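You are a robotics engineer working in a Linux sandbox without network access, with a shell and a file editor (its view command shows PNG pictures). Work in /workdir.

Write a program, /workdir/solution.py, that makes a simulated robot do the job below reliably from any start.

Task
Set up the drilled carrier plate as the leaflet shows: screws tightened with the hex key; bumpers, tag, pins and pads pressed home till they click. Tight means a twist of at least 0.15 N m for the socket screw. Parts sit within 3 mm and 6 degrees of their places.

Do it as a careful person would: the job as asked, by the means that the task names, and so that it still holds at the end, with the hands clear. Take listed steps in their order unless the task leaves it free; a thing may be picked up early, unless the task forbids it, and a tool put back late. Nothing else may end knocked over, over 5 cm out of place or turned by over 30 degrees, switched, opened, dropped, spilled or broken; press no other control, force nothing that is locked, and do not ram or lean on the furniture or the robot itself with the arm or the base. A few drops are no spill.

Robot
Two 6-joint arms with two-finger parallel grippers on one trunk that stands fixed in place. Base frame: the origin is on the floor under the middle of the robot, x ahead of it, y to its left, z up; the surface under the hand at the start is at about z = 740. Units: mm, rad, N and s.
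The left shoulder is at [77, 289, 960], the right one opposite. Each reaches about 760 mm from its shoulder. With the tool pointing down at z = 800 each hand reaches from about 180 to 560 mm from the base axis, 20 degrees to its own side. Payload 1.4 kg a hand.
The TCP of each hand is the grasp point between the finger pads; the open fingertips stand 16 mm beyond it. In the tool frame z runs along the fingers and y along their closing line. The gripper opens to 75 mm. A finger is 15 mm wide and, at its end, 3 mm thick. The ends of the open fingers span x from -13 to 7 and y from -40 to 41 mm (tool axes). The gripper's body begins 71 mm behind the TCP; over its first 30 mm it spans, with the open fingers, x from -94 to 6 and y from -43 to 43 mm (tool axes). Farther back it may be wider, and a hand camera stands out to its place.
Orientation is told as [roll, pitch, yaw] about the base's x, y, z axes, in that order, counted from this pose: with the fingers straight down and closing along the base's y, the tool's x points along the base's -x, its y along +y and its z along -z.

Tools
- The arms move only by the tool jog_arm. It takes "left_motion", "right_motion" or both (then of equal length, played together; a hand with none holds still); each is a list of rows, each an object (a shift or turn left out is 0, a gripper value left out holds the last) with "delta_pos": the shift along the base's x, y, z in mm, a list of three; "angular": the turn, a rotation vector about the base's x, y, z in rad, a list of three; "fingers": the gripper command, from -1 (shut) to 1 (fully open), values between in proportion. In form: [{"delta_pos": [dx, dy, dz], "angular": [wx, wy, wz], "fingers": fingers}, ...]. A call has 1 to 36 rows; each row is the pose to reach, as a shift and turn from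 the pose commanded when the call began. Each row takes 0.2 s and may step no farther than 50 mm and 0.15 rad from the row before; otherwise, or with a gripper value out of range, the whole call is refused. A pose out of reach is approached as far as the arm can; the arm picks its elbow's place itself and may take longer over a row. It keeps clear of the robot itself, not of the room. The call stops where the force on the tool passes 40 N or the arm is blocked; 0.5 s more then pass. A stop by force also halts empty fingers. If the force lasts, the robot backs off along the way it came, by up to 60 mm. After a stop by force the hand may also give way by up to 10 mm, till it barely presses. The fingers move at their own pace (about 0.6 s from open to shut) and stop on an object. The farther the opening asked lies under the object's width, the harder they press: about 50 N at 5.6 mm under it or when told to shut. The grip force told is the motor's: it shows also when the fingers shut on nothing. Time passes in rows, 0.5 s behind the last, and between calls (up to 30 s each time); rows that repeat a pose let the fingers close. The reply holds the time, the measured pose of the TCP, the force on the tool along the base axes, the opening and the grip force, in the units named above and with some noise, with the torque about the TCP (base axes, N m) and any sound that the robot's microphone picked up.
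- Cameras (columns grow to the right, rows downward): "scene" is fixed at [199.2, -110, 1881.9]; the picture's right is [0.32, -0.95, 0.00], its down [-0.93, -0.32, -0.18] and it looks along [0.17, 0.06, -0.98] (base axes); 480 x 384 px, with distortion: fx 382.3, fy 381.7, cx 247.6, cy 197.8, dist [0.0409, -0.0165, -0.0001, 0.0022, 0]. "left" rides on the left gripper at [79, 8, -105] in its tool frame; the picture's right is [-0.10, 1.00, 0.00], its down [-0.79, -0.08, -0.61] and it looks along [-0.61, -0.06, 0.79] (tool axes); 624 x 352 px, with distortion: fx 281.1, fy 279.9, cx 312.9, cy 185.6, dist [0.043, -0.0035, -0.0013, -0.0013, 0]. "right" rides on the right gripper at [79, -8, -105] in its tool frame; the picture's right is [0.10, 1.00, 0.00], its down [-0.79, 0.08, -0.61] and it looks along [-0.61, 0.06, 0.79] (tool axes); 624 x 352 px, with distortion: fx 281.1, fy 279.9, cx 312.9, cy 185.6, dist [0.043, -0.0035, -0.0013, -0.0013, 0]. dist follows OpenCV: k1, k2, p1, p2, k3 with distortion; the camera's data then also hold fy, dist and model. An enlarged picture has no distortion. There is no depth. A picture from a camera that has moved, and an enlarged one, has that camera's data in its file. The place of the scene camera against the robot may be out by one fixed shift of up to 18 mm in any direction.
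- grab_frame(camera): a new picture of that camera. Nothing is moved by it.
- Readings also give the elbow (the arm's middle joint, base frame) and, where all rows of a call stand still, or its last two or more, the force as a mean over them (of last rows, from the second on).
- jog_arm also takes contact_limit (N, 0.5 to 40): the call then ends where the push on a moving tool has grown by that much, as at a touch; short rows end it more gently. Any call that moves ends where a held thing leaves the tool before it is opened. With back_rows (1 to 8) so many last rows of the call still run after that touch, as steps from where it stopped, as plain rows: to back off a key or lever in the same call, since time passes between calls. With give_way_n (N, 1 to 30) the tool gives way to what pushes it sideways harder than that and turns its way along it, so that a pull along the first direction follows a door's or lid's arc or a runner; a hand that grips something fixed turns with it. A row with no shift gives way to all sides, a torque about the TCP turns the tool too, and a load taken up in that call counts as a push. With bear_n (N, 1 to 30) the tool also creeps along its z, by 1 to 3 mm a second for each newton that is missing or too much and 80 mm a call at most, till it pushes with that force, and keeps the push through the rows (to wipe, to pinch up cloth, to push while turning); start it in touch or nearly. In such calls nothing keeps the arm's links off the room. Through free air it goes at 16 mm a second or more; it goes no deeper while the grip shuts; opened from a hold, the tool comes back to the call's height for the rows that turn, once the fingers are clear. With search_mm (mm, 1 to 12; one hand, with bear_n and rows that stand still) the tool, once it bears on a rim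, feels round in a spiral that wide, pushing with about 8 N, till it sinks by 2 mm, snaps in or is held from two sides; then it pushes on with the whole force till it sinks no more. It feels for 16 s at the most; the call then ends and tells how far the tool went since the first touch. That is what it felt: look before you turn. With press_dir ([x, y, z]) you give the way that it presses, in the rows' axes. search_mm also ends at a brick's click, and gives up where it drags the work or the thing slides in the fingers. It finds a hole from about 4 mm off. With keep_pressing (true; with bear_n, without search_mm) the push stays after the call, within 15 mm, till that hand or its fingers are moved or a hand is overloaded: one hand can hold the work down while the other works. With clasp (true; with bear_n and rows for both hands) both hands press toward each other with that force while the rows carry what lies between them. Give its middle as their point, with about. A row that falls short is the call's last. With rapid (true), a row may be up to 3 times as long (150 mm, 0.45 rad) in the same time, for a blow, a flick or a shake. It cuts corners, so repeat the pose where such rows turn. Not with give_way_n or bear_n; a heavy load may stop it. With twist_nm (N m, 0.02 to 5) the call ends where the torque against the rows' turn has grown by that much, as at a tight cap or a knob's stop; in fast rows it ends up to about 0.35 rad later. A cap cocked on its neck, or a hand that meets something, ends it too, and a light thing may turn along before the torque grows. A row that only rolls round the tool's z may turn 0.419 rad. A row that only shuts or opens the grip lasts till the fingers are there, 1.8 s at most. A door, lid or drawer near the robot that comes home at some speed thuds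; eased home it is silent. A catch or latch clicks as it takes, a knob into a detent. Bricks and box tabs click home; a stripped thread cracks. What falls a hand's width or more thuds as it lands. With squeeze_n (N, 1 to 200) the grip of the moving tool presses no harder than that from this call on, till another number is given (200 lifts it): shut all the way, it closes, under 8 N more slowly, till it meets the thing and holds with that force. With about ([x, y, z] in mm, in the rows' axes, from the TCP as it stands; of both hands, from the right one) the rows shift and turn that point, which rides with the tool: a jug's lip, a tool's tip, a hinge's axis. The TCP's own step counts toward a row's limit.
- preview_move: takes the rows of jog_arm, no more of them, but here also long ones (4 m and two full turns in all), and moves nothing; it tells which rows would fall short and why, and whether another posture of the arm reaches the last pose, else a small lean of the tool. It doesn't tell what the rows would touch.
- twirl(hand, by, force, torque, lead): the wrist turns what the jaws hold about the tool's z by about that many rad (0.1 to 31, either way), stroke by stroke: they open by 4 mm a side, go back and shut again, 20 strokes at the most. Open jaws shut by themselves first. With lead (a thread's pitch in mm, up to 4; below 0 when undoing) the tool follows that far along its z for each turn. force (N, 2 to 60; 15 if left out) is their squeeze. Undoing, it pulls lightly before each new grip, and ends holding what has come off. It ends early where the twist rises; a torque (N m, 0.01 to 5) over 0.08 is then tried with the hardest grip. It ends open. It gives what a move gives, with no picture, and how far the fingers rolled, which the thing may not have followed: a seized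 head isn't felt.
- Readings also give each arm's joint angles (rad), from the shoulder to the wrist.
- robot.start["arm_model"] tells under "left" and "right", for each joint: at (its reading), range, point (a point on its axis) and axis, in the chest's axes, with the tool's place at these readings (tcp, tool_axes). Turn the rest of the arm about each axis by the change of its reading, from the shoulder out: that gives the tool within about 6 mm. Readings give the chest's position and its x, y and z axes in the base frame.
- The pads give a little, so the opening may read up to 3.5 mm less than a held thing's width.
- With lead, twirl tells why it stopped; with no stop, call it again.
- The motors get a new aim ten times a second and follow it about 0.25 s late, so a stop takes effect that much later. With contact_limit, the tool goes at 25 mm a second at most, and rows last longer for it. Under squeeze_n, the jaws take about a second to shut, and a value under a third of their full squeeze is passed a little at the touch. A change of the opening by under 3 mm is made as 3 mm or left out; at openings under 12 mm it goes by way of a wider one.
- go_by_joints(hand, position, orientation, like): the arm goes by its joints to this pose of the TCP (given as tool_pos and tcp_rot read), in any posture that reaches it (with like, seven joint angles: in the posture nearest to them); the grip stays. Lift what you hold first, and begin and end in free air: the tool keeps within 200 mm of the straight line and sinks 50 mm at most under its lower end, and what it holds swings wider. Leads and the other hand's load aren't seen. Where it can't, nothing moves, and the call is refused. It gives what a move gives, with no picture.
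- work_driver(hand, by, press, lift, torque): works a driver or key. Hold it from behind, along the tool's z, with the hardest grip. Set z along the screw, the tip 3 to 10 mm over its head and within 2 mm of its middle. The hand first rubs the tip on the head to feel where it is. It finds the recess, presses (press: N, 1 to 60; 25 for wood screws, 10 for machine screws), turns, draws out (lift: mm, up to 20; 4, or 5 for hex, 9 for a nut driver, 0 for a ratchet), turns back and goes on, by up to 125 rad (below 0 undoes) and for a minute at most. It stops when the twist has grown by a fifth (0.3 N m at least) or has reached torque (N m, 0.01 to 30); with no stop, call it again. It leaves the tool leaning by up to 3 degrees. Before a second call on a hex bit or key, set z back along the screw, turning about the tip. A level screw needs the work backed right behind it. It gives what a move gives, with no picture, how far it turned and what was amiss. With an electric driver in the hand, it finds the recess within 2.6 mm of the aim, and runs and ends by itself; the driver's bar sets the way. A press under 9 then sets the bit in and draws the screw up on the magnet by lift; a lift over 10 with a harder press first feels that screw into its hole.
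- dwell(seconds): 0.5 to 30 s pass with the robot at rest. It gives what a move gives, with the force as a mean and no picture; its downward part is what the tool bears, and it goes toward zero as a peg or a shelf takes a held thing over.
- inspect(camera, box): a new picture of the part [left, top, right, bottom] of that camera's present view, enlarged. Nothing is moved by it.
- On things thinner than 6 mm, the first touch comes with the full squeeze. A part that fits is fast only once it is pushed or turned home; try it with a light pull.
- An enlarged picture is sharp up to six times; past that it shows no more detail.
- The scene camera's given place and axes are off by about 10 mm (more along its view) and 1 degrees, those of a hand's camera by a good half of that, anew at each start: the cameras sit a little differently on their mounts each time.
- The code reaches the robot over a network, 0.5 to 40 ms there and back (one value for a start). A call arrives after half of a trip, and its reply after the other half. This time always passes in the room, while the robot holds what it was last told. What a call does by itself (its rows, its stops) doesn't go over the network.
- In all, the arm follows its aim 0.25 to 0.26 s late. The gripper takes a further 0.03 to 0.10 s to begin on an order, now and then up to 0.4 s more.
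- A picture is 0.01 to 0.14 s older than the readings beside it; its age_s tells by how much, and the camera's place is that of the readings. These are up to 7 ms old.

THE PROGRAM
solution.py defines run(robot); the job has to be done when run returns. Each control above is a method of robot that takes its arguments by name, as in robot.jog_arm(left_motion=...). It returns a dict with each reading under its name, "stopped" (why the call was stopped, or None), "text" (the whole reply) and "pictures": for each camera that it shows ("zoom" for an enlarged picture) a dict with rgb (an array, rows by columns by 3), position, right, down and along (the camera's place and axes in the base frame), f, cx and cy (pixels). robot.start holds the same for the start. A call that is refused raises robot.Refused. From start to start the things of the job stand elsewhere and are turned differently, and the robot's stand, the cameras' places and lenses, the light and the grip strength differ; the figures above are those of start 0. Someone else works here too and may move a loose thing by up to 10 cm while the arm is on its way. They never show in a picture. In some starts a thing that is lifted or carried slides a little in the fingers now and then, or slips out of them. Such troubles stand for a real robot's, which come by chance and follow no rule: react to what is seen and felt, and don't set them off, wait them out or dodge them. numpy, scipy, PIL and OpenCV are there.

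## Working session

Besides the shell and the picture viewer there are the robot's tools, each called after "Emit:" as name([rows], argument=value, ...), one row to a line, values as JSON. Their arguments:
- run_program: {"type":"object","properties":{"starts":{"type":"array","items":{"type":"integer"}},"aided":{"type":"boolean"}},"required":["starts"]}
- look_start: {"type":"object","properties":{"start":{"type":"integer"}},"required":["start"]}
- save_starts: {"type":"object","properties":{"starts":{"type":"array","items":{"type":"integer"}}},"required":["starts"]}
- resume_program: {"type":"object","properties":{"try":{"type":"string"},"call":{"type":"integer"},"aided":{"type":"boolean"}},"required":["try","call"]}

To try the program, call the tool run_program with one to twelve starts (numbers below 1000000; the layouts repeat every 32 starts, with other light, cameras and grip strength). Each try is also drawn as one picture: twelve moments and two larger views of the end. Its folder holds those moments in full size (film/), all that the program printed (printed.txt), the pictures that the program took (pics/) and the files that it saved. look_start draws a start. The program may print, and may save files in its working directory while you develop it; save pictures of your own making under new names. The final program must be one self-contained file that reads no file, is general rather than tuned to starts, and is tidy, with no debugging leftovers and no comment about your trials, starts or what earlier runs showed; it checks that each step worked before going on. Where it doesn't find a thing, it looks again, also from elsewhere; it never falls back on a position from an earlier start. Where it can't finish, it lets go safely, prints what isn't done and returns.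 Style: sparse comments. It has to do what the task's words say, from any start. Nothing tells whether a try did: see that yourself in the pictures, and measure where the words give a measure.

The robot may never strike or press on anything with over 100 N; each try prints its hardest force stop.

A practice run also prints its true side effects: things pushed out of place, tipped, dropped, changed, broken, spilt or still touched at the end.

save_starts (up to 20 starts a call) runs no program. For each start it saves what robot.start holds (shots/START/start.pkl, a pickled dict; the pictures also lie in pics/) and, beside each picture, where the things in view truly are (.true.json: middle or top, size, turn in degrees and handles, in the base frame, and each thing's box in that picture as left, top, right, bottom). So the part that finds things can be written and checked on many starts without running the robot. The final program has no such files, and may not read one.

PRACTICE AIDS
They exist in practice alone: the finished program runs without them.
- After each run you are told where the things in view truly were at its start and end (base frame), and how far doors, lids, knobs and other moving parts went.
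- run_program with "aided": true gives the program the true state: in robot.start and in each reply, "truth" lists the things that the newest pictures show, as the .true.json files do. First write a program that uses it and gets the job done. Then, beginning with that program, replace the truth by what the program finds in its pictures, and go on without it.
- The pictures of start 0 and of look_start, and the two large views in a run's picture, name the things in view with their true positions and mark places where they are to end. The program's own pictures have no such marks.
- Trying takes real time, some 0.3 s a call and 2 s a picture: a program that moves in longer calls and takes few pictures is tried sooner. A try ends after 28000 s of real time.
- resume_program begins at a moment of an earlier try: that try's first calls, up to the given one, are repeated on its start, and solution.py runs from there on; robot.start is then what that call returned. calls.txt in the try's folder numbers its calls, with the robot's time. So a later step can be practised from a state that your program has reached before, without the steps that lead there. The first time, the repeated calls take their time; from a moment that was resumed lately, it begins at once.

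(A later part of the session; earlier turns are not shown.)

```bash
cd /workdir; cat src/d_arm.py | sed -n 1,260p
```

```text
# ---------------------------------------------------------------- arms

class Trouble(Exception):
    """A step did not work."""


class Stopped(Trouble):
    """A move ended early."""


BASES = {'left': np.array([60.0, 300, 960]), 'right': np.array([60.0, -300, 960])}
UPPER_ARM, FOREARM, FOREARM_RISE = 264.0, np.hypot(245, 60), np.arctan2(60, 245)
JOINT_LOW = np.array([-2.0, -1.536, -1.12, -3.107, -1.536, -2.06])
JOINT_HIGH = np.array([2.0, 2.059, 1.483, -0.035, 1.536, 2.06])
JOINT_AXES = (2, 1, 1, 1, 0, 2)
STIFFNESS = np.array([80.0, 80, 80, 10, 10, 10])
PLAY = np.array([2.2, 0, 0, 0, 1.5, 1.3]) / 1000
FRICTION_LAG = np.array([1.9, 6, 4.5, 4.5, 4.5, 4]) / 1000 + PLAY
MOST_LAG, MOST_INWARD = 0.36, 1.22
GIVE = np.array([1, 0.75, 0.6, 4.9, 5, 5]) / 1000
SAG = np.array([1.05, 2.5, 6, 4]) / 1000
LINK_MASSES = ((1.47, (0, 0, 132)), (0.98, (122, 0, 54)), (0.47, (0, 0, -55)), (0.4, (0, 0, -5)), (0.6, (0, 0, -80)))
FLANGE = frame(DOWN, (-44, 0, -166.3))
# Doubt of the reading errors: joint offsets, flex under gravity, twist of the base, twist of the tool.
ERROR_DOUBT = np.r_[[0.04] * 6, 0.0005, 0.0015, 0.002, 0.003, 5, 5, 6, 0.012, 0.012, 0.002, 1.5, 1.5, 2.5, 0.01, 0.01, 0.01]


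def links(q):
    frames = [frame(rz(q[0]))]
    for R, p in ((ry(q[1]), (20, 0, 0)), (ry(q[2]), (0, 0, 264)), (ry(q[3]), (245, 0, 60)), (rx(q[4]), (0, 0, -74)),
                 (rz(q[5]), (0, 0, 0))):
        frames.append(frames[-1] @ frame(R, p))
    return frames


def forward(q):
    return links(q)[-1] @ FLANGE


def backward(M):
    """Joint angles for one tool pose or a stack of them, counted from the arm's base."""
    x, z = M[..., :3, 0], M[..., :3, 2]
    w = M[..., :3, 3] - 166.3 * z - 44 * x
    yaw = np.arctan2(w[..., 1], w[..., 0])
    out = np.stack([np.cos(yaw), np.sin(yaw), 0 * yaw], -1)
    side = np.arcsin(np.clip(z[..., 1] * out[..., 0] - z[..., 0] * out[..., 1], -1, 1))
    tilt = np.arctan2((z * out).sum(-1), -z[..., 2])
    r, h = np.hypot(w[..., 0], w[..., 1]) - 20 - 74 * np.sin(tilt), w[..., 2] + 74 * np.cos(tilt)
    d = np.hypot(r, h)
    shoulder = np.pi / 2 - np.arctan2(h, r) - np.arccos(np.clip((UPPER_ARM ** 2 + d * d - FOREARM ** 2) / (2 * UPPER_ARM * d), -1, 1))
    elbow = np.pi / 2 + FOREARM_RISE - np.arccos(np.clip((UPPER_ARM ** 2 + FOREARM ** 2 - d * d) / (2 * UPPER_ARM * FOREARM), -1, 1))
    ahead = out * np.cos(tilt)[..., None] + EZ * np.sin(tilt)[..., None]
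    roll = np.arctan2(-(M[..., :3, 1] * ahead).sum(-1), -(x * ahead).sum(-1))
    return np.stack([yaw, shoulder, elbow, -tilt - shoulder - elbow, side, roll], -1)


def joint_slack(q):
    return np.minimum(q - JOINT_LOW, JOINT_HIGH - q).min(-1)


def joint_torques(q, point, force):
    return np.array([np.cross(point - F[:3, 3], force) @ F[:3, a] / 1000 for F, a in zip(links(q), JOINT_AXES)])


def gravity_torques(q):
    frames = links(q)
    moment, mass, torques = np.zeros(3), 0.0, []
    for j in range(5, 0, -1):
        m, p = LINK_MASSES[j - 1]
        moment, mass = moment + m * apply(frames[j], p), mass + m
        lever, axis = moment - mass * frames[j][:3, 3], frames[j][:3, JOINT_AXES[j]]
        torques.append(9.81e-3 * (lever[0] * axis[1] - lever[1] * axis[0]))
    return np.array(torques[:0:-1])


def between(A, B, s):
    return frame(rot(s * rotvec(B[:3, :3] @ A[:3, :3].T)) @ A[:3, :3], (1 - s) * A[:3, 3] + s * B[:3, 3])


def gap(A, B):
    return norm(A[:3, 3] - B[:3, 3]), norm(rotvec(A[:3, :3] @ B[:3, :3].T))


class Link:
    """The robot, with its latest readings."""

    def __init__(self, robot):
        self.robot, self.reply, self.heard = robot, robot.start, ''

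    def call(self, name, **arguments):
        try:
            reply = getattr(self.robot, name)(**arguments)
        except self.robot.Refused as refusal:
            raise Trouble(f'{name} was refused: {refusal}')
        if 'left_tool_pos' in reply:
            self.reply = reply
        self.heard += ' '.join(re.findall('heard:.*', reply['text'].lower()))
        return reply


class Arm:
    """One arm. Poses are true ones in the base frame; joint angles are as the motors read them."""

    def __init__(self, link, name):
        self.link, self.name, self.base = link, name, BASES[name]
        self.mirror = np.array([1, np.sign(self.base[1]), 1])
        self.sent = self.reading()
        self.first = View(link.reply['pictures'][name])
        self.eye = self.mount = inv(self.sent) @ self.first.told
        self.errors, self.local = np.zeros(len(ERROR_DOUBT)), np.eye(4)
        self.goal = self.motors = self.links = self.command = backward(shift(-self.base) @ self.sent)
        self.side, self.drift, self.skew, self.sightings = np.zeros(6), np.zeros(6), np.zeros(3), []
        self.held = self.grip = self.span = self.wood = None
        self.adrift = False

    def reading(self):
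        reply = self.link.reply
        return frame(Rotation.from_euler('xyz', reply[self.name + '_tcp_rot']).as_matrix() @ DOWN, reply[self.name + '_tool_pos'])

    def track(self, reading):
        self.motors = backward(shift(-self.base) @ reading)
        self.links = np.clip(self.links, self.motors - PLAY, self.motors + PLAY)

    def joints(self):
        """Where the links stand, allowing for the play and the give of the gears."""
        return self.links - GIVE * STIFFNESS * (self.command - self.motors)

    def width(self):
        return self.link.reply[self.name + '_grip_width']

    def has_lost(self):
        return self.held is not None and self.width() < max(self.span - 9, 3)

    def hand(self):
        return make_hand(round(self.width() * 2) / 2)

    def model(self, q, errors, torques=None):
        flex = (SAG + errors[6:10]) * (gravity_torques(q) if torques is None else torques)
        return shift(self.base) @ twist(errors[10:16]) @ forward(q + errors[:6] + np.r_[0, flex, 0]) @ twist(errors[16:])

    def pose(self, q=None):
        return self.local @ self.model(self.joints() if q is None else q, self.errors)

    def rough(self, M):
        """Joint angles for a pose or a stack of poses, leaving out the flex."""
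        root = self.local @ shift(self.base) @ twist(self.errors[10:16])
        return backward(inv(root) @ M @ inv(twist(self.errors[16:]))) - self.errors[:6]

    def slack(self, M):
        """How far the joints are from their limits, and the arm from the robot's body, in these poses."""
        q = self.rough(M)
        return np.minimum(joint_slack(q), 2 * (MOST_INWARD + self.mirror[1] * q[..., 0]))

    def solve(self, M):
        q = rough = self.rough(M)
        for _ in range(2):
            q = rough - np.r_[0, (SAG + self.errors[6:10]) * gravity_torques(q), 0]
        return q

    def aimed(self, radius, z, bearing, tilt, roll=0.0):
        return frame(rz(bearing) @ ry(-tilt) @ rz(roll) @ DOWN, self.base * (1, 1, 0) + rz(bearing) @ (radius, 0, z))

    def play(self, joints, width=None, wait=0, **options):
        for start in range(0, len(joints), 36):
            poses = [shift(self.base) @ forward(q) for q in joints[start:start + 36]]
            rows = [{'delta_pos': (M[:3, 3] - self.sent[:3, 3]).tolist(),
                     'angular': rotvec(M[:3, :3] @ self.sent[:3, :3].T).tolist()} for M in poses]
            if width is not None:
                rows[min(wait, len(rows) - 1)]['fingers'] = float(np.clip(width / 37.5 - 1, -1, 1))
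            reply = self.link.call('jog_arm', **{self.name + '_motion': rows}, **options)
            short = re.search(r'out of reach.*?row (\d+)', reply['text'])
            done = joints[start:start + (int(short[1]) if short else 36)]
            self.rebase(done[-1])
            for q in done:
                self.links = np.where(abs(q - self.command) > 0.02, q, self.links)
            self.track(self.reading())
            if reply['stopped']:
                self.rebase(self.motors)
            if reply['stopped'] or short:
                self.goal, self.adrift = self.motors, True
                raise Stopped(reply['stopped'] or 'the arm fell short')

    def rebase(self, command):
        """Take these joint angles to be the ones that the robot is commanded to."""
        self.command, self.sent = command, shift(self.base) @ forward(command)

    def glide(self, path, step=35.0, turn=0.12, rest=1, width=None, **options):
        """Command the joints along a path, easing in and out."""
        path = np.array([self.command, *np.clip(path, JOINT_LOW + 0.015, JOINT_HIGH - 0.015)])
        fine = np.vstack([path[:1]] + [np.linspace(a, b, int(abs(b - a).max() / 0.1) + 2)[1:] for a, b in zip(path, path[1:])])
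        poses = [forward(q) for q in fine]
        cost = [max(d / step, a / turn, abs(j).max() / (1.5 * turn), 1e-6)
                for (d, a), j in zip(map(gap, poses, poses[1:]), np.diff(fine, axis=0))]
        along = np.r_[0, np.cumsum(cost)]
        pace = np.ones(1)
        while pace.sum() < along[-1]:
            count = np.arange(len(pace) + 1)
            pace = np.minimum(1, 0.4 * (1 + np.minimum(count, count[::-1])))
        marks = np.cumsum(pace) / pace.sum() * along[-1]
        rows = np.stack([np.interp(marks, along, column) for column in fine.T], 1)
        self.play([*rows, *[rows[-1]] * rest], width, **options)

    def load(self, q, weight):
        """The joint offsets that carry the held thing."""
        middle = apply(forward(q), apply(self.grip, self.held.shape.middle) if self.held else 14 * EZ)
        return joint_torques(q, middle, weight * EZ) * (1 / STIFFNESS + GIVE)

    def follow(self, path, learn=0.3, press=0.0, **options):
        """Go along a path of joint angles, making up for load and friction; part of the miss is learnt for the next move."""
        rows, start, weight = [], self.joints(), self.held.kind.weight if self.held else 0
        self.drift = self.drift * np.exp(-norm(path[-1] - start) / 0.5)
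        for before, q in zip([start, *path], path):
            self.side = np.clip(self.side + (q - before) / 0.002, -1, 1)
            rows.append(q + self.drift + self.side * FRICTION_LAG + self.load(q, weight - press))
        self.glide(rows, **options)
        self.goal = path[-1]
        note('land', self, start, learn, options)
        miss = np.clip(self.goal - self.joints(), -0.06, 0.06)
        if learn and (self.adrift or norm(self.goal - start) > 0.3 and gap(forward(self.goal), forward(self.joints()))[0] > 8):
            self.rebase(self.command - 0.9 * miss)
            self.adrift = False
        else:
            self.drift = self.drift + learn * np.clip(miss, -0.04, 0.04)

    def line(self, M, step=20.0, **options):
        start = self.pose(self.goal)
        distance, turn = gap(start, M)
        count = int(max(distance / 10, turn / 0.06)) + 1
        path = [self.solve(between(start, M, (i + 1) / count)) for i in range(count)]
        if joint_slack(np.array(path)).min() < -0.03:
            raise Trouble('a straight move leaves the reach of the arm')
        self.follow(path, step=step, **options)

    def settle(self, M, tolerance=0.5, point=(0, 0, 0), tries=6):
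        """Trim the command until this point of the tool stands where pose M puts it."""
        if joint_slack(self.solve(M)) < -0.03:
            raise Trouble('a pose is beyond the reach of the arm')
        for _ in range(tries):
            miss = (apply(self.pose(), point) - apply(M, point)) * (1, 1, 0.6)
            if norm(miss) < tolerance and gap(self.pose(), M)[1] < 0.012 * max(1, 2 * tolerance):
                break
            self.follow([self.solve(M)], 0.4, step=10)

    def off_body(self, q):
        """How far the camera and the fingers are from the robot's own platform at these joint angles."""
        P = apply(shift(self.base) @ forward(q), np.array([(88, 10, -118), (0, 40, 5), (0, -40, 5)]) * self.mirror)
        return norm(np.maximum(P[:, ::2] - (150, 850), 0), axis=1).min() - 24

    def bear(self, M, force, point):
        """Aim at pose M and add the joint offsets that make this point of the tool push with the force."""
        self.goal = self.solve(M)
        push = joint_torques(self.goal, apply(forward(self.goal), point), force) * (1 / STIFFNESS + GIVE)
        push *= min(1, MOST_LAG / max(abs(push).max(), 1e-9))
        push *= next((s for s in np.linspace(1, 0.1, 19) if self.off_body(self.goal + self.drift + s * push) > 9), 0.1)
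        self.side = np.clip(self.side + (self.goal + push - self.joints()) / 0.002, -1, 1)
        self.glide([self.goal + self.drift + self.side * FRICTION_LAG + push], step=15, turn=0.08, rest=2)

    def fingers(self, width, squeeze=200):
```

```bash
cd /workdir/dev; cat > att.py <<'E'
import glob,re,numpy as np,collections
np.set_printoptions(precision=1,suppress=True)
num=lambda s:np.array([float(x) for x in re.findall(r'-?\d+\.?\d*(?:e-?\d+)?',s)])
hist=collections.Counter()
for p in sorted(glob.glob('/workdir/runs/03[012]_start*/log.txt')):
    seq=[];name=''
    def flush(ok):
        global seq
        if seq: hist[(name.split(' [')[0].split(' ',2)[-1][-6:],len(seq) if ok else 99)]+=1
        if len(seq)>=3:
            print(p[14:26],name[6:].replace("'",'').replace(', False','').split(' t ')[0][-50:],'OK' if ok else 'NO')
            print('    ',' '.join(f"n({a['n'][0]:.0f},{a['n'][1]:.0f})>({a.get('s',a.get('p',[9,9]))[0]:.1f},{a.get('s',a.get('p',[9,9]))[1]:.1f})" for a in seq))
        seq=[]
    for l in open(p):
        if l.startswith('====='): flush(False); name=l.strip()
        elif l.startswith('hover '): v=num(l); seq.append(dict(n=v[3:5]))
        elif l.startswith('touch ') and seq: seq[-1]['p']=num(l)[:2]
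        elif l.startswith('seen ') and seq: seq[-1]['s']=num(l)[:2]
        elif l.startswith('pressed '): flush(True)
        elif l.startswith('trouble '): flush(False)
for k in sorted(hist): print(k,hist[k],end='; ')
E
python att.py
```

```text
030_start129 right screw [(right, 13, 38)] lean 45.0 5.76 NO
     n(-2,3)>(-1.7,1.8) n(-0,0)>(0.4,0.4) n(1,3)>(2.0,1.5) n(-1,2)>(0.5,1.5) n(1,2)>(1.0,1.5) n(-0,0)>(0.7,-0.5) n(2,3)>(2.7,2.4) n(-1,1)>(-0.4,1.6) n(-1,0)>(-0.4,0.7) n(-1,-1)>(-0.3,-0.1) n(-0,0)>(0.4,-0.9) n(-1,2)>(-0.4,0.3) n(2,3)>(1.3,1.8) n(0,2)>(0.7,1.7) n(-0,-8)>(-1.9,-8.0) n(2,-0)>(1.9,-1.3) n(5,0)>(1.1,1.6) n(7,-1)>(7.0,-1.9) n(7,-0)>(5.7,-1.1) n(7,0)>(7.0,-1.7) n(6,0)>(4.4,-0.5) n(4,1)>(-0.9,1.6)
030_start129 right screw [(right, 13, 38)] lean 45.0 5.76 NO
     n(-0,-8)>(-0.6,-8.8) n(2,0)>(1.4,0.9) n(4,-1)>(0.1,-0.5) n(7,-0)>(5.6,-0.7) n(7,-1)>(6.0,0.8) n(8,-1)>(6.4,-1.5) n(7,-0)>(4.7,-0.9)
030_start129 ght, 6, 19), (left, True, 72, 77)] lean 49.93 14.2 NO
     n(-0,-8)>(-3.9,-7.5) n(2,-1)>(1.4,-1.0) n(5,-0)>(2.7,0.5)
030_start129 thin thin pin [(left, 20, 30)] lean 30.0 1.0 NO
     n(0,0)>(-0.4,0.6) n(2,0)>(1.7,-2.3) n(2,0)>(1.4,0.1) n(-2,-0)>(-2.0,-2.2) n(-2,-0)>(-0.0,1.9) n(-0,2)>(0.2,1.7) n(0,-2)>(0.1,-2.3) n(4,0)>(3.1,1.5)
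030_start129 C black post [(left, 20, 45)] lean 45.0 5.54 NO
     n(0,0)>(1.6,-2.4) n(0,0)>(1.6,-3.0) n(-2,1)>(-0.9,-1.1) n(-2,1)>(-1.6,-1.6) n(2,-1)>(1.8,-2.6) n(2,-1)>(2.8,-1.2) n(1,2)>(2.1,-1.5) n(1,2)>(1.2,1.1)
030_start131 right screw [(right, 13, 52)] lean 30.0 4.0 NO
     n(0,3)>(0.5,4.4) n(0,-0)>(0.5,-0.8) n(-0,1)>(0.2,-0.0) n(-1,3)>(-2.0,3.5) n(1,1)>(1.1,-0.1) n(1,3)>(1.3,0.9) n(-1,-8)>(-2.7,-7.2) n(2,-0)>(0.9,-0.7) n(3,-0)>(2.3,0.4) n(6,0)>(2.1,0.6) n(8,0)>(7.5,0.4) n(8,0)>(7.2,-0.2) n(6,1)>(3.1,1.4) n(4,1)>(-0.6,-0.1)
030_start131 right screw [(right, 13, 52)] lean 30.0 4.0 NO
     n(-1,-8)>(-3.7,-7.3) n(2,-1)>(1.5,-0.5) n(5,-1)>(3.1,-0.2) n(7,-1)>(6.4,0.2)
030_start131 C black post [(right, 20, 55)] lean 55.0 7.65 OK
     n(0,0)>(0.3,-0.1) n(0,0)>(-0.1,0.3) n(2,1)>(1.5,0.0)
030_start133 right screw [(left, 13, 38)] lean 45.0 5.83 OK
     n(0,0)>(0.1,-0.8) n(-2,-1)>(0.3,-2.0) n(-2,-1)>(-1.4,-2.3) n(2,1)>(1.9,1.4)
030_start133 ue, 7.8, 54), (left, True, 13, 80)] lean 0.0 12.55 NO
     n(-0,3)>(-0.5,2.5) n(-0,1)>(1.9,1.0) n(3,2)>(1.7,0.2) n(0,3)>(1.4,3.0) n(1,-0)>(1.0,-1.6) n(1,1)>(1.6,-1.0) n(-1,-8)>(-3.1,-7.4) n(2,-0)>(0.8,-1.3)
030_start135 left screw [(left, 13, 28)] lean 55.0 7.6 NO
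     n(-0,3)>(-0.6,3.4) n(0,1)>(0.0,1.5) n(-1,-8)>(-1.9,-8.1) n(2,0)>(3.2,-0.1) n(2,1)>(2.8,0.5) n(5,0)>(4.1,-1.1)
030_start135 D gold post [(left, 20, 15)] lean 15.0 0.25 OK
     n(0,0)>(-2.4,0.6) n(0,0)>(-1.5,0.7) n(2,-1)>(-1.5,-2.0) n(2,-1)>(0.8,-1.3)
030_start137 key block hex key [(left, 72, 15)] lean 14.95 1.01 NO
     n(-0,-8)>(-2.0,-9.2) n(1,1)>(-0.3,0.2) n(0,3)>(1.6,3.4) n(-1,-0)>(0.1,-0.3) n(1,3)>(1.0,3.9) n(1,-2)>(1.6,-0.7) n(-1,-1)>(-0.4,0.1) n(-0,-8)>(-0.5,-8.8) n(0,1)>(-0.3,-0.8)
030_start137 corner 3 bumper [(right, 28, 30)] lean 30.0 1.59 OK
     n(0,0)>(0.1,-0.7) n(0,0)>(-0.1,0.1) n(0,2)>(-0.3,3.1)
030_start138 right, 7.8, 7), (left, True, 13, 65)] lean 0.0 8.0 NO
     n(-3,2)>(-2.0,1.7) n(-1,0)>(-0.6,-0.0) n(-0,0)>(-0.3,-0.7) n(1,3)>(0.9,3.9) n(-1,-1)>(0.0,-0.5) n(-1,-8)>(-1.1,-8.3) n(-0,0)>(0.6,-0.5) n(-0,0)>(-1.8,-0.2) n(1,0)>(1.9,0.0) n(-2,0)>(-2.5,-0.2) n(1,-1)>(1.9,-1.6) n(1,2)>(0.5,1.2) n(1,2)>(1.3,1.8)
030_start138 right, 7.8, 7), (left, True, 13, 65)] lean 0.0 8.0 NO
     n(-1,-8)>(-3.8,-8.2) n(2,0)>(3.0,0.1) n(-0,-0)>(-0.6,0.3)
030_start138 thick thick pin [(left, 16, 15)] lean 75.0 13.33 OK
     n(0,0)>(-0.3,-2.2) n(0,0)>(3.1,-4.1) n(-2,-0)>(-0.8,-1.1)
030_start139 t, 7.8, 7), (right, True, 13, 89)] lean 50.0 12.99 NO
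     n(-2,3)>(-1.9,4.0) n(-0,0)>(0.1,0.8) n(2,3)>(1.9,2.6) n(-0,0)>(-0.3,0.9) n(0,-1)>(-0.4,1.1) n(-0,-0)>(0.3,0.2) n(2,3)>(3.2,2.0) n(-1,0)>(-0.5,0.5) n(-1,1)>(0.3,1.4) n(-0,-0)>(0.3,0.8) n(0,0)>(-0.1,-0.1) n(2,3)>(1.8,3.0) n(-1,1)>(-0.1,0.7) n(-0,0)>(-0.6,0.1) n(1,3)>(1.4,2.7) n(-1,-0)>(-0.9,0.6) n(1,-0)>(1.5,0.4) n(-0,8)>(0.4,8.7) n(-2,0)>(-1.9,0.8)
030_start143 , 7.8, 22), (right, True, 13, 42)] lean 50.0 13.43 NO
     n(-3,2)>(-2.1,1.0) n(-0,1)>(0.5,1.7) n(1,3)>(2.8,1.8) n(-0,2)>(0.5,1.2) n(-0,0)>(-0.4,0.6) n(-0,1)>(0.5,0.7) n(0,0)>(1.2,0.2) n(0,8)>(1.1,7.8) n(-2,-1)>(-2.5,-1.0)
030_start144 right screw [(left, 13, 38)] lean 45.0 5.17 OK
     n(0,0)>(0.5,-1.3) n(0,0)>(0.3,-2.0) n(-2,-1)>(-0.9,-3.2) n(-2,-1)>(-1.4,-2.2) n(2,1)>(0.4,-1.1) n(2,1)>(2.6,0.4)
030_start144 t, 7.8, 7), (right, True, 13, 89)] lean 50.0 13.73 NO
     n(-0,3)>(1.4,3.6) n(-2,0)>(0.3,0.0) n(-2,3)>(-1.3,2.9) n(-1,-1)>(-0.4,0.5) n(0,3)>(0.5,2.4) n(-1,2)>(-0.2,1.9) n(0,8)>(1.4,9.1) n(-2,-2)>(-1.6,-2.4)
030_start148 rue, 7.8, 45), (left, True, 13, 80)] lean 0.0 13.4 NO
     n(-1,3)>(0.3,3.6) n(-1,0)>(0.9,0.8) n(1,3)>(1.4,3.5) n(-0,1)>(0.9,0.5) n(-0,1)>(-0.9,1.4) n(1,0)>(1.5,0.9) n(-0,0)>(0.0,0.8) n(-0,-0)>(1.4,0.2) n(0,8)>(1.1,7.9) n(-1,-0)>(-1.2,1.0)
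030_start148 corner 1 bumper [(left, 28, 15)] lean 15.0 0.87 OK
     n(0,0)>(-1.1,-0.6) n(0,0)>(-1.2,0.5) n(2,0)>(1.1,0.4)
030_start148 thin thin pin [(left, 20, 0)] lean 0.0 0.07 OK
     n(0,0)>(2.4,-1.0) n(0,0)>(10.4,2.0) n(-2,-0)>(-0.2,-0.6)
030_start152 left screw [(left, 13, 28)] lean 55.0 7.11 NO
     n(0,0)>(1.3,-0.7) n(0,0)>(2.0,0.2) n(-2,0)>(-0.6,-0.9) n(-2,0)>(-1.0,-0.3) n(2,-0)>(3.1,-1.1) n(2,-0)>(3.0,-0.7) n(0,2)>(0.1,1.3) n(-0,-2)>(3.6,-0.6)
030_start152 ht, 6, 19), (left, True, 72, 35)] lean 45.05 12.56 NO
     n(0,8)>(-0.7,8.5) n(-2,-2)>(-2.6,-1.7) n(-4,-2)>(-3.5,-0.5) n(-2,3)>(-3.1,3.7) n(0,0)>(-0.2,1.1) n(-2,2)>(-2.6,2.5) n(-0,-0)>(-2.3,-0.1) n(1,-0)>(0.3,1.4) n(-2,3)>(-2.8,3.1) n(-0,0)>(-0.8,0.7) n(-2,3)>(-2.5,2.8) n(0,1)>(-1.5,1.9) n(-2,3)>(-1.1,3.2) n(1,1)>(0.5,3.3) n(1,-1)>(1.6,-0.6) n(2,0)>(1.2,0.7) n(-2,3)>(-3.5,3.7) n(2,-0)>(1.2,-0.2) n(0,8)>(-0.5,8.4) n(-2,-2)>(-2.0,-0.6) n(-3,-3)>(-3.8,-1.3)
030_start152 D gold post [(left, 20, 15)] lean 15.0 0.25 OK
     n(0,0)>(-1.8,1.3) n(0,0)>(-2.2,0.7) n(2,-1)>(-0.4,-1.3)
030_start154 left screw [(left, 13, 38)] lean 45.0 6.27 NO
     n(-2,3)>(-2.2,3.1) n(1,1)>(1.0,0.4) n(0,1)>(0.8,-0.3) n(0,3)>(1.1,2.3) n(0,1)>(0.6,0.3) n(1,1)>(0.9,1.1) n(1,8)>(1.7,8.2) n(-2,-1)>(-0.0,-0.4)
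030_start154 corner 1 bumper [(left, 28, 38)] lean 38.0 2.8 OK
     n(0,0)>(-0.4,-0.3) n(0,0)>(-1.2,0.3) n(-2,-0)>(-1.4,1.1) n(2,0)>(1.8,0.3)
030_start154 D gold post [(left, 20, 15)] lean 15.0 0.25 OK
     n(0,0)>(-2.2,-0.4) n(0,0)>(-1.1,0.2) n(2,-1)>(1.3,-1.2)
031_start160 ght, 7.8, 25), (left, True, 13, 55)] lean 0.0 8.06 NO
     n(-1,3)>(0.7,3.3) n(-1,1)>(0.3,0.6) n(2,3)>(2.2,3.3) n(0,1)>(-0.1,1.2) n(0,0)>(-0.1,0.4) n(-0,-8)>(-2.8,-8.1) n(3,0)>(-0.5,-1.0)
031_start162 eft, 7.8, 7), (right, True, 13, 39)] lean 0.0 7.93 NO
     n(-3,2)>(-1.3,2.9) n(-1,-1)>(0.1,-0.0) n(-1,-0)>(0.1,-0.1) n(0,3)>(-0.1,3.5) n(1,1)>(1.8,0.6) n(0,1)>(0.9,0.8) n(-0,-8)>(-3.2,-9.3) n(3,1)>(-0.7,1.1)
031_start166 , 7.8, 17), (right, True, 13, 56)] lean 38.0 13.21 NO
     n(-1,3)>(-2.2,4.2) n(0,-0)>(0.5,0.2) n(0,4)>(0.9,4.0) n(-0,-0)>(0.2,0.5) n(0,8)>(-0.2,8.8) n(-1,-1)>(0.8,1.0)
031_start166 corner 1 bumper [(left, 28, 30)] lean 30.0 1.37 OK
     n(0,0)>(-0.5,0.1) n(2,-0)>(0.8,1.1) n(2,-0)>(0.3,1.3) n(-2,0)>(-2.8,-0.0) n(-2,0)>(-1.4,0.0) n(0,2)>(-0.9,2.7) n(-0,-2)>(-0.6,-1.8) n(4,-0)>(2.4,-0.1)
031_start168 ue, 7.8, 45), (left, True, 13, 80)] lean 0.0 11.53 NO
     n(-1,3)>(0.1,2.8) n(-1,1)>(-0.2,0.5) n(-1,2)>(-0.9,2.9) n(-1,-0)>(0.3,-0.9) n(-2,1)>(-1.8,0.4) n(0,4)>(0.0,3.5) n(0,0)>(1.2,1.2) n(-0,1)>(-0.2,0.7) n(0,8)>(5.2,9.4) n(-3,-1)>(-1.3,-0.6)
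031_start168 C black post [(left, 20, 55)] lean 55.0 7.48 OK
     n(0,0)>(-3.7,-1.2) n(0,0)>(-0.9,-2.6) n(2,1)>(3.7,-0.9)
031_start172 left screw [(left, 13, 33)] lean 50.0 6.91 NO
     n(0,0)>(1.1,0.0) n(2,0)>(3.6,-0.6) n(2,0)>(2.4,-2.0) n(-2,-0)>(-0.7,-0.3) n(-2,-0)>(0.5,-0.4) n(-0,2)>(1.9,1.5) n(-0,2)>(1.7,1.4) n(0,-2)>(1.9,-1.8)
031_start172 t, 7.8, 23), (right, True, 13, 48)] lean 30.0 7.73 NO
     n(0,3)>(0.9,3.4) n(-1,0)>(0.3,-0.0) n(-1,1)>(1.4,0.7) n(1,3)>(2.1,4.1) n(0,-1)>(1.0,-1.8) n(1,1)>(1.2,0.3) n(-0,-8)>(-3.1,-8.7) n(3,1)>(-0.2,-1.1)
031_start173 ft, 7.8, 17), (right, True, 13, 39)] lean 0.0 9.65 NO
     n(-2,3)>(-2.9,1.0) n(1,1)>(1.4,-1.5) n(0,3)>(-0.4,1.0) n(1,3)>(0.2,-0.4) n(2,3)>(1.6,0.1) n(0,8)>(3.7,7.4) n(-3,1)>(-0.8,0.3)
031_start177 , 7.8, 59), (right, True, 13, 61)] lean 45.0 12.73 NO
     n(-0,3)>(0.4,3.1) n(-2,0)>(-0.4,-0.5) n(-1,3)>(-1.0,2.2) n(-1,0)>(-0.8,-1.1) n(-1,1)>(-0.8,0.1) n(-0,3)>(0.1,2.8) n(-1,0)>(0.5,-0.4) n(-1,1)>(-1.0,-0.7) n(-0,-8)>(-1.3,-7.4) n(2,-0)>(-0.6,-0.5)
031_start178 right screw [(left, 13, 38)] lean 45.0 6.05 NO
     n(-3,2)>(-2.4,2.2) n(-0,-0)>(-1.0,-0.4) n(0,0)>(0.2,0.1) n(0,4)>(0.2,3.1) n(0,0)>(0.8,0.3) n(-1,-8)>(-0.1,-8.3) n(1,0)>(1.7,-0.5) n(-1,-8)>(0.4,-8.8) n(2,1)>(1.5,0.7) n(-2,-7)>(-1.4,-6.4) n(-1,-0)>(-1.6,-0.6)
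031_start179 t, 7.8, 8), (right, True, 13, 62)] lean 45.0 12.96 NO
     n(-1,3)>(-0.1,3.4) n(-0,-1)>(0.4,0.2) n(-1,3)>(-0.4,2.8) n(-0,1)>(0.1,1.1) n(-0,-1)>(-0.1,-2.8) n(0,1)>(1.2,2.1) n(-0,-1)>(1.6,-1.0) n(-1,0)>(0.9,-0.0) n(0,8)>(-0.4,7.7) n(-1,0)>(-0.5,1.4) n(1,8)>(2.0,9.1) n(-4,-1)>(-4.7,0.6) n(-1,7)>(1.9,8.7) n(-1,-1)>(1.2,-0.1)
031_start182 left screw [] lean 60.21 6.26 NO
     n(0,0)>(3.0,-1.8) n(0,0)>(1.7,-1.0) n(-2,0)>(1.6,-0.7) n(-2,0)>(0.5,-0.5) n(2,-0)>(1.4,-0.9) n(0,2)>(1.8,2.1) n(0,2)>(1.8,1.7) n(-0,-2)>(2.0,-2.2)
031_start183 ft, 7.8, 8), (right, True, 13, 56)] lean 38.0 10.7 NO
     n(-2,3)>(-3.2,3.1) n(2,-0)>(3.8,-2.4) n(0,1)>(0.7,0.9) n(-0,1)>(1.4,0.1) n(-1,2)>(0.9,1.9) n(-1,1)>(-0.8,1.3) n(-1,0)>(-0.2,0.6) n(-0,0)>(0.4,0.7) n(1,3)>(1.3,3.4) n(-0,0)>(1.2,-1.7) n(-0,2)>(1.8,1.2) n(-1,1)>(0.7,1.1) n(-0,-0)>(0.9,-1.6) n(-1,1)>(-0.4,-2.2) n(0,2)>(0.3,0.8) n(-1,-8)>(-4.9,-7.9) n(3,-0)>(0.3,-0.0)
031_start185 ft, 7.8, 7), (right, True, 13, 77)] lean 38.0 9.24 NO
     n(-3,2)>(-3.2,1.0) n(1,1)>(0.4,0.3) n(2,3)>(0.7,1.3) n(-0,-8)>(0.0,-7.9) n(1,-0)>(0.9,0.8)
032_start192 ght, 7.8, 25), (left, True, 13, 55)] lean 0.0 8.08 NO
     n(-2,2)>(-2.1,2.5) n(-1,-0)>(-0.1,0.2) n(-0,1)>(1.1,0.3) n(0,4)>(-0.0,2.3) n(-0,1)>(-0.4,2.1) n(-0,-0)>(1.1,0.2) n(-1,-8)>(-3.8,-8.0) n(3,-0)>(0.3,-0.0)
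032_start196 left screw [(left, 13, 38)] lean 45.0 5.58 NO
     n(-1,3)>(-1.1,5.0) n(-0,-2)>(1.1,-2.8) n(-0,1)>(1.0,0.8) n(2,3)>(2.1,2.4) n(-0,1)>(-0.5,1.1) n(1,0)>(1.1,-0.9) n(2,3)>(3.6,1.9) n(-1,1)>(-1.2,0.3) n(0,2)>(0.7,1.8) n(-1,-8)>(-2.7,-8.6) n(3,0)>(1.3,-0.8)
032_start201 left screw [(left, 13, 38)] lean 45.0 5.91 NO
     n(-1,3)>(-1.7,2.8) n(-0,0)>(0.1,0.9) n(-0,4)>(-0.2,3.2) n(-0,0)>(0.8,1.8) n(-1,-8)>(-1.2,-7.2) n(2,-1)>(1.7,-0.9) n(0,-9)>(-0.5,-8.1) n(4,-1)>(2.5,-1.7) n(-0,-8)>(-0.1,-8.2) n(-1,-0)>(-1.7,-0.5)
032_start206 left screw [(left, 13, 38)] lean 45.0 6.13 NO
     n(0,0)>(1.4,0.8) n(0,0)>(0.5,-1.4) n(-1,-2)>(0.8,-2.9) n(-1,-2)>(-1.4,-1.5) n(1,2)>(1.2,2.3) n(-2,0)>(1.6,2.3) n(-2,0)>(0.2,1.5) n(2,-0)>(1.1,-1.0)
032_start206 right screw [(right, 13, 43)] lean 45.0 5.78 NO
     n(-0,4)>(0.3,4.1) n(-0,-1)>(1.3,-1.0) n(-1,1)>(-0.9,-0.0) n(-1,3)>(-1.7,3.2) n(0,1)>(0.7,0.4) n(1,3)>(2.2,2.3) n(-1,1)>(0.5,0.2) n(0,2)>(0.4,-0.2) n(2,3)>(3.5,3.0) n(-0,-1)>(-0.4,-1.5) n(0,1)>(1.3,-0.1) n(-1,-8)>(-3.0,-9.7) n(3,1)>(0.0,-1.4)
032_start213 right screw [(right, 13, 51)] lean 30.0 4.23 NO
     n(-1,3)>(0.4,3.5) n(-1,-0)>(-0.6,1.1) n(0,3)>(0.7,2.2) n(-0,1)>(-0.5,0.8) n(0,0)>(0.5,0.2) n(1,3)>(1.2,3.0) n(1,0)>(1.0,-0.1) n(1,2)>(1.0,2.3) n(-0,-8)>(-2.8,-9.0) n(3,1)>(0.6,-0.8)
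032_start213 D gold post [(left, 20, 38)] lean 38.0 2.37 OK
     n(0,0)>(-1.2,-1.0) n(0,0)>(-0.8,-0.9) n(2,-0)>(1.1,0.1)
032_start214 left screw [(left, 13, 23)] lean 60.0 8.56 NO
     n(0,0)>(0.8,0.2) n(-2,-0)>(1.6,-1.6) n(-2,-0)>(0.5,-0.7) n(2,0)>(1.7,-0.7) n(-0,2)>(2.6,0.6) n(-0,2)>(2.6,1.2) n(0,-2)>(1.6,-2.9) n(0,-2)>(2.1,-2.2)
032_start214 , 7.8, 22), (right, True, 13, 43)] lean 45.0 10.41 NO
     n(-1,3)>(1.0,3.5) n(-1,-0)>(-1.1,1.0) n(-1,-1)>(0.6,-0.3) n(-1,1)>(-0.1,2.5) n(-2,-1)>(-1.6,0.1) n(-0,0)>(-0.1,-0.1) n(2,3)>(3.5,2.1) n(-0,-0)>(-0.2,-0.5) n(-0,-8)>(-1.6,-9.2) n(2,1)>(-0.0,-1.0)
032_start217 ft, 7.8, 7), (right, True, 13, 77)] lean 38.0 9.24 NO
     n(-0,3)>(-0.9,3.4) n(-0,1)>(-0.4,0.9) n(1,1)>(0.0,-0.4) n(1,2)>(0.4,0.8) n(1,3)>(0.6,3.6) n(1,-1)>(1.8,-0.9) n(2,1)>(1.3,0.9) n(2,3)>(1.7,1.6) n(1,0)>(1.4,1.1) n(-0,-8)>(0.1,-8.3) n(1,0)>(-1.4,-0.4)
032_start217 D gold post [(left, 20, 15)] lean 15.0 0.25 OK
     n(0,0)>(-2.3,0.2) n(0,0)>(-1.1,1.3) n(2,-1)>(1.3,-0.7)
032_start219 , 7.8, 22), (right, True, 13, 42)] lean 50.0 11.41 NO
     n(-2,3)>(-1.0,3.5) n(-1,-1)>(-1.4,-0.8) n(1,-1)>(0.5,-0.0) n(-0,3)>(0.3,3.3) n(-0,-0)>(0.7,0.5) n(-0,-8)>(-2.8,-8.6) n(3,0)>(3.3,-0.1) n(1,-8)>(-0.1,-8.4) n(5,1)>(3.5,-0.3) n(1,-7)>(-0.4,-8.4) n(1,1)>(-0.5,0.7)
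032_start220 ht, 7.8, 23), (left, True, 13, 71)] lean 30.0 8.05 NO
     n(-1,3)>(-0.3,2.6) n(-1,1)>(0.5,1.1) n(-1,0)>(-0.7,-0.2) n(-1,1)>(0.6,0.8) n(1,3)>(1.0,2.4) n(1,1)>(3.0,-1.2) n(-0,2)>(0.0,0.9) n(-1,-8)>(-4.5,-7.8) n(3,-0)>(1.6,-0.8)
032_start221 ft, 7.8, 7), (right, True, 13, 81)] lean 30.0 8.23 NO
     n(-0,3)>(-0.9,3.7) n(1,0)>(1.2,1.0) n(2,3)>(1.1,3.7) n(1,0)>(1.9,0.5) n(0,8)>(-0.4,8.1) n(-0,-0)>(0.6,-0.2)
032_start222 ight, 7.8, 7), (left, True, 13, 65)] lean 0.0 6.72 NO
     n(-2,3)>(-2.0,3.2) n(0,-0)>(0.2,0.4) n(-1,3)>(-1.4,4.8) n(-0,-1)>(-0.6,0.4) n(1,-1)>(0.5,-0.0) n(1,3)>(0.3,2.6) n(1,1)>(1.4,2.0) n(1,-0)>(2.2,-1.7) n(-0,-8)>(-1.3,-8.1) n(2,0)>(1.1,-0.3)
032_start222 corner 3 bumper [(right, 28, 30)] lean 30.0 1.42 OK
     n(0,0)>(-1.4,-0.1) n(0,0)>(-1.1,1.2) n(1,1)>(1.3,1.9)
032_start222 D gold post [(left, 20, 15)] lean 15.0 0.25 OK
     n(0,0)>(-1.7,0.9) n(0,0)>(-1.9,0.7) n(2,-1)>(0.4,-0.8)
032_start223 left screw [(left, 13, 51)] lean 30.0 3.79 NO
     n(-3,2)>(-5.0,3.1) n(2,0)>(0.5,1.4) n(1,3)>(0.8,3.4) n(0,1)>(0.4,0.5) n(0,0)>(0.5,-0.9) n(-0,-8)>(-2.2,-9.0) n(2,1)>(1.9,0.5)
(' guide', 1) 66; (' guide', 2) 6; ('bumper', 1) 115; ('bumper', 2) 23; ('bumper', 3) 3; ('bumper', 4) 1; ('bumper', 8) 1; ('bumper', 99) 3; ('ck pin', 1) 32; ('ck pin', 2) 2; ('ck pin', 3) 1; ('d post', 1) 51; ('d post', 2) 12; ('d post', 3) 5; ('d post', 4) 1; ('ex key', 99) 3; ('in pin', 1) 32; ('in pin', 3) 1; ('in pin', 99) 1; ('k post', 1) 57; ('k post', 2) 7; ('k post', 3) 2; ('k post', 99) 1; ('pad', 1) 129; ('pad', 2) 2; ('screw', 1) 68; ('screw', 2) 2; ('screw', 4) 1; ('screw', 6) 1; ('screw', 99) 43; ('tag', 1) 33; ('tag', 2) 3; 
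```

```bash
cd /workdir/dev; cat tail.py; cat build.py; cat ed.py; grep -n "class Kind" -A16 ../src/b_shapes.py; grep -n "self.push(\|self.sinks(\|Gone(" ../src/*.py | cut -c1-160
```

```text
# ---------------------------------------------------------------- development logging (not in the final build)
import os, pickle, sys, time, types
np.set_printoptions(precision=2,suppress=True,linewidth=200)
KINDS={k.name:k for k in (LEAFLET,TRAY,RACK,BLOCK,KEY,*PARTS)};LOG=[];NV=[0]
class P(pickle.Pickler):
    def persistent_id(s,o):
        if isinstance(o,Kind) and o.name in KINDS: return ('k',o.name)
        if isinstance(o,Shape):
            for k in KINDS.values():
                if o is k.shape: return ('s',k.name)
        if isinstance(o,Spy): return ('r','')
def checkpoint(job,tag):
    spy=job.link.robot;os.makedirs('ck',exist_ok=True)
    job.link.reply={k:v for k,v in job.link.reply.items() if k not in('pictures','truth')}
    try:
        with open(f"ck/{job.link.reply['t']:.1f}.pkl",'wb') as f: P(f).dump((job,spy.n))
    except Exception as e: print('no checkpoint',e,file=LOG[0])
    print(f"CK {tag} call {spy.n} t {job.link.reply['t']:.1f} cpu {time.process_time():.0f}",file=LOG[0],flush=True)
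def note(*a):
    if a[0]=='land': return
    if a[0]=='hook': return checkpoint(a[2],a[1])
    if a[0]=='view':
        w=a[1];w.info=a[2:];w.local=w.arm.local;print(f'[v{NV[0]} {a[2]}]',file=LOG[0]);NV[0]+=1
        with open('views.pk','ab') as f: pickle.dump({k:v for k,v in w.__dict__.items() if k not in('arm','hand','tones')}|dict(name=w.arm.name,eye=w.arm.eye,wood=w.arm.wood,width=2*w.hand.hulls[0][0,1]),f)
    else: print(*[np.round(x,2) if isinstance(x,(float,np.ndarray)) else x for x in a],file=LOG[0],flush=True)
class Spy:
    def __init__(s,robot): s.robot,s.start,s.Refused,s.n,s.t=robot,robot.start,robot.Refused,0,0
    def __getattr__(s,name):
        def f(**a):
            t0=time.time();r=getattr(s.robot,name)(**a);s.n+=1;s.t=r.get('t',s.t)
            extra=r['text'] if name not in('jog_arm','inspect','grab_frame') or r.get('stopped') or any(w in r['text'].lower() for w in('click','thud','crack','heard','sound','short')) else ''
            extra=' | '.join(l for l in extra.split('\n') if not l.startswith(('left_','right_','chest','t:')) and 'joints allow a turn' not in l)
            if r.get('stopped'): print('STOPTEXT',r['text'],file=LOG[0])
            print(s.n,name,r.get('t'),f'w{time.time()-t0:.1f} c{time.process_time():.0f}',{k:(len(v) if 'motion' in k else v) for k,v in a.items()},extra[:400],file=LOG[0],flush=True);return r
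        return f
def run(robot):
    m=sys.modules['lib']=types.ModuleType('lib');m.__dict__.update(globals())
    LOG[:]=[open('log.txt','w')];spy=Spy(robot)
    Job(spy).run()
    print(f"t {spy.t:.0f} calls {spy.n} cpu {time.process_time():.0f}")
"""build.py final|dev [out]: one self-contained file from src/"""
import ast,glob,re,sys,collections
src=''.join(open(f).read() for f in sorted(glob.glob('/workdir/src/*.py')))
out=sys.argv[2] if len(sys.argv)>2 else '/workdir/solution.py'
if sys.argv[1]=='final':
    lines=src.split('\n');drop=set()
    for n in ast.walk(ast.parse(src)):
        if isinstance(n,ast.Expr) and isinstance(n.value,ast.Call) and getattr(n.value.func,'id','')=='note': drop|=set(range(n.lineno-1,n.end_lineno))
    src='\n'.join(l for i,l in enumerate(lines) if i not in drop)
    tree=ast.parse(src);assert not re.search(r'\bnote\b',src)
    used=collections.Counter([n.id for n in ast.walk(tree) if isinstance(n,ast.Name) and isinstance(n.ctx,ast.Load)]+[n.attr for n in ast.walk(tree) if isinstance(n,ast.Attribute) and isinstance(n.ctx,ast.Load)])
    for n in ast.walk(tree):
        if isinstance(n,(ast.FunctionDef,ast.ClassDef)) and not used[n.name] and not n.name.startswith('__') and n.name!='run': print('unused def',n.name)
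        if isinstance(n,ast.Attribute) and isinstance(n.ctx,ast.Store) and not used[n.attr]: print('unused attr',n.attr,n.lineno)
        if isinstance(n,ast.FunctionDef):
            loads={m.id for m in ast.walk(n) if isinstance(m,ast.Name) and isinstance(m.ctx,ast.Load)}
            for name in {m.id for m in ast.walk(n) if isinstance(m,ast.Name) and isinstance(m.ctx,ast.Store)}|{a.arg for a in n.args.args}:
                if name not in loads and name not in('_','self'): print('unused local',n.name,name)
    for n in tree.body:
        if isinstance(n,ast.Assign):
            for m in ast.walk(n):
                if isinstance(m,ast.Name) and isinstance(m.ctx,ast.Store) and not used[m.id] and m.id!='_': print('unused global',m.id)
    print('long lines',collections.Counter(len(l)//10*10 for l in src.split('\n') if len(l)>130))
else:
    src=src.replace('import contextlib',"__name__ = 'lib'\nimport contextlib",1);src=re.sub(r'LONGEST = \d+','LONGEST = 2400',src)+open('/workdir/dev/tail.py').read()
compile(src,out,'exec');open(out,'w').write(src);print(out,src.count('\n'),'lines')
def sub(f,a,b,n=1):
    f='/workdir/src/'+f.removesuffix('.py')+'.py';s=open(f).read();assert a in s,(f,a);assert n==0 or s.count(a)==1,(f,a,s.count(a));open(f,'w').write(s.replace(a,b))
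def cut(f,a,b,new=''):
    "replace from the start of a up to (not including) b"
    f='/workdir/src/'+f.removesuffix('.py')+'.py';s=open(f).read();i=s.index(a);j=s.index(b,i+1) if b else len(s);open(f,'w').write(s[:i]+new+s[j:])
284:class Kind:
285-    """A sort of thing. It may be found at the tilts in rests and laid down at those in lies; stub is how deep it can stand in a hole."""
286-
287-    def __init__(self, name, colour, count, shape, rests=(0,), stub=0, round=True, weight=0.1, lies=()):
288-        self.name, self.colour, self.count, self.shape, self.painted = name, colour, count, shape, shape
289-        self.rests, self.stub, self.round, self.weight = np.radians(rests), stub, round, weight
290-        self.lies, self.corners = np.radians(lies or rests), np.vstack(shape.hulls)
291-        self.height = self.corners[:, 2].max()
292-
293-    @functools.cached_property
294-    def cloud(self):
295-        return self.shape.surface(8)
296-
297-
298-RACK_HOLES = [(x, y, r) for x, r in ((-52.3, 4.5), (0, 7), (52.3, 6.8)) for y in (-54.2, 0, 54.2)]
299-KEY_LENGTH = 102.0
300-LEAFLET = Kind('leaflet', 'pale', 1, Shape().add_block([(x, y, z) for y in (-212, 212) for x, z in ((-90, 0), (90, 0), (48, 258))], 8), round=False)
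../src/i_hands.py:8:class Gone(Trouble):
../src/i_hands.py:58:            raise Gone(thing)
../src/i_hands.py:116:        raise Gone(thing)
../src/j_fit.py:103:            if self.push(arm, seat, tool, force) < seat.started or 'snap' in self.link.heard:
../src/j_fit.py:116:            if self.sinks(arm, seat, tool):
../src/j_fit.py:124:            self.push(arm, seat, tool, 0)
../src/j_fit.py:135:                height = self.push(arm, seat, tool, force)
../src/j_fit.py:141:            self.push(arm, seat, tool, 0)
../src/j_fit.py:158:            raise Gone(thing)
../src/l_job.py:174:                        raise Gone(doubtful[0])
```

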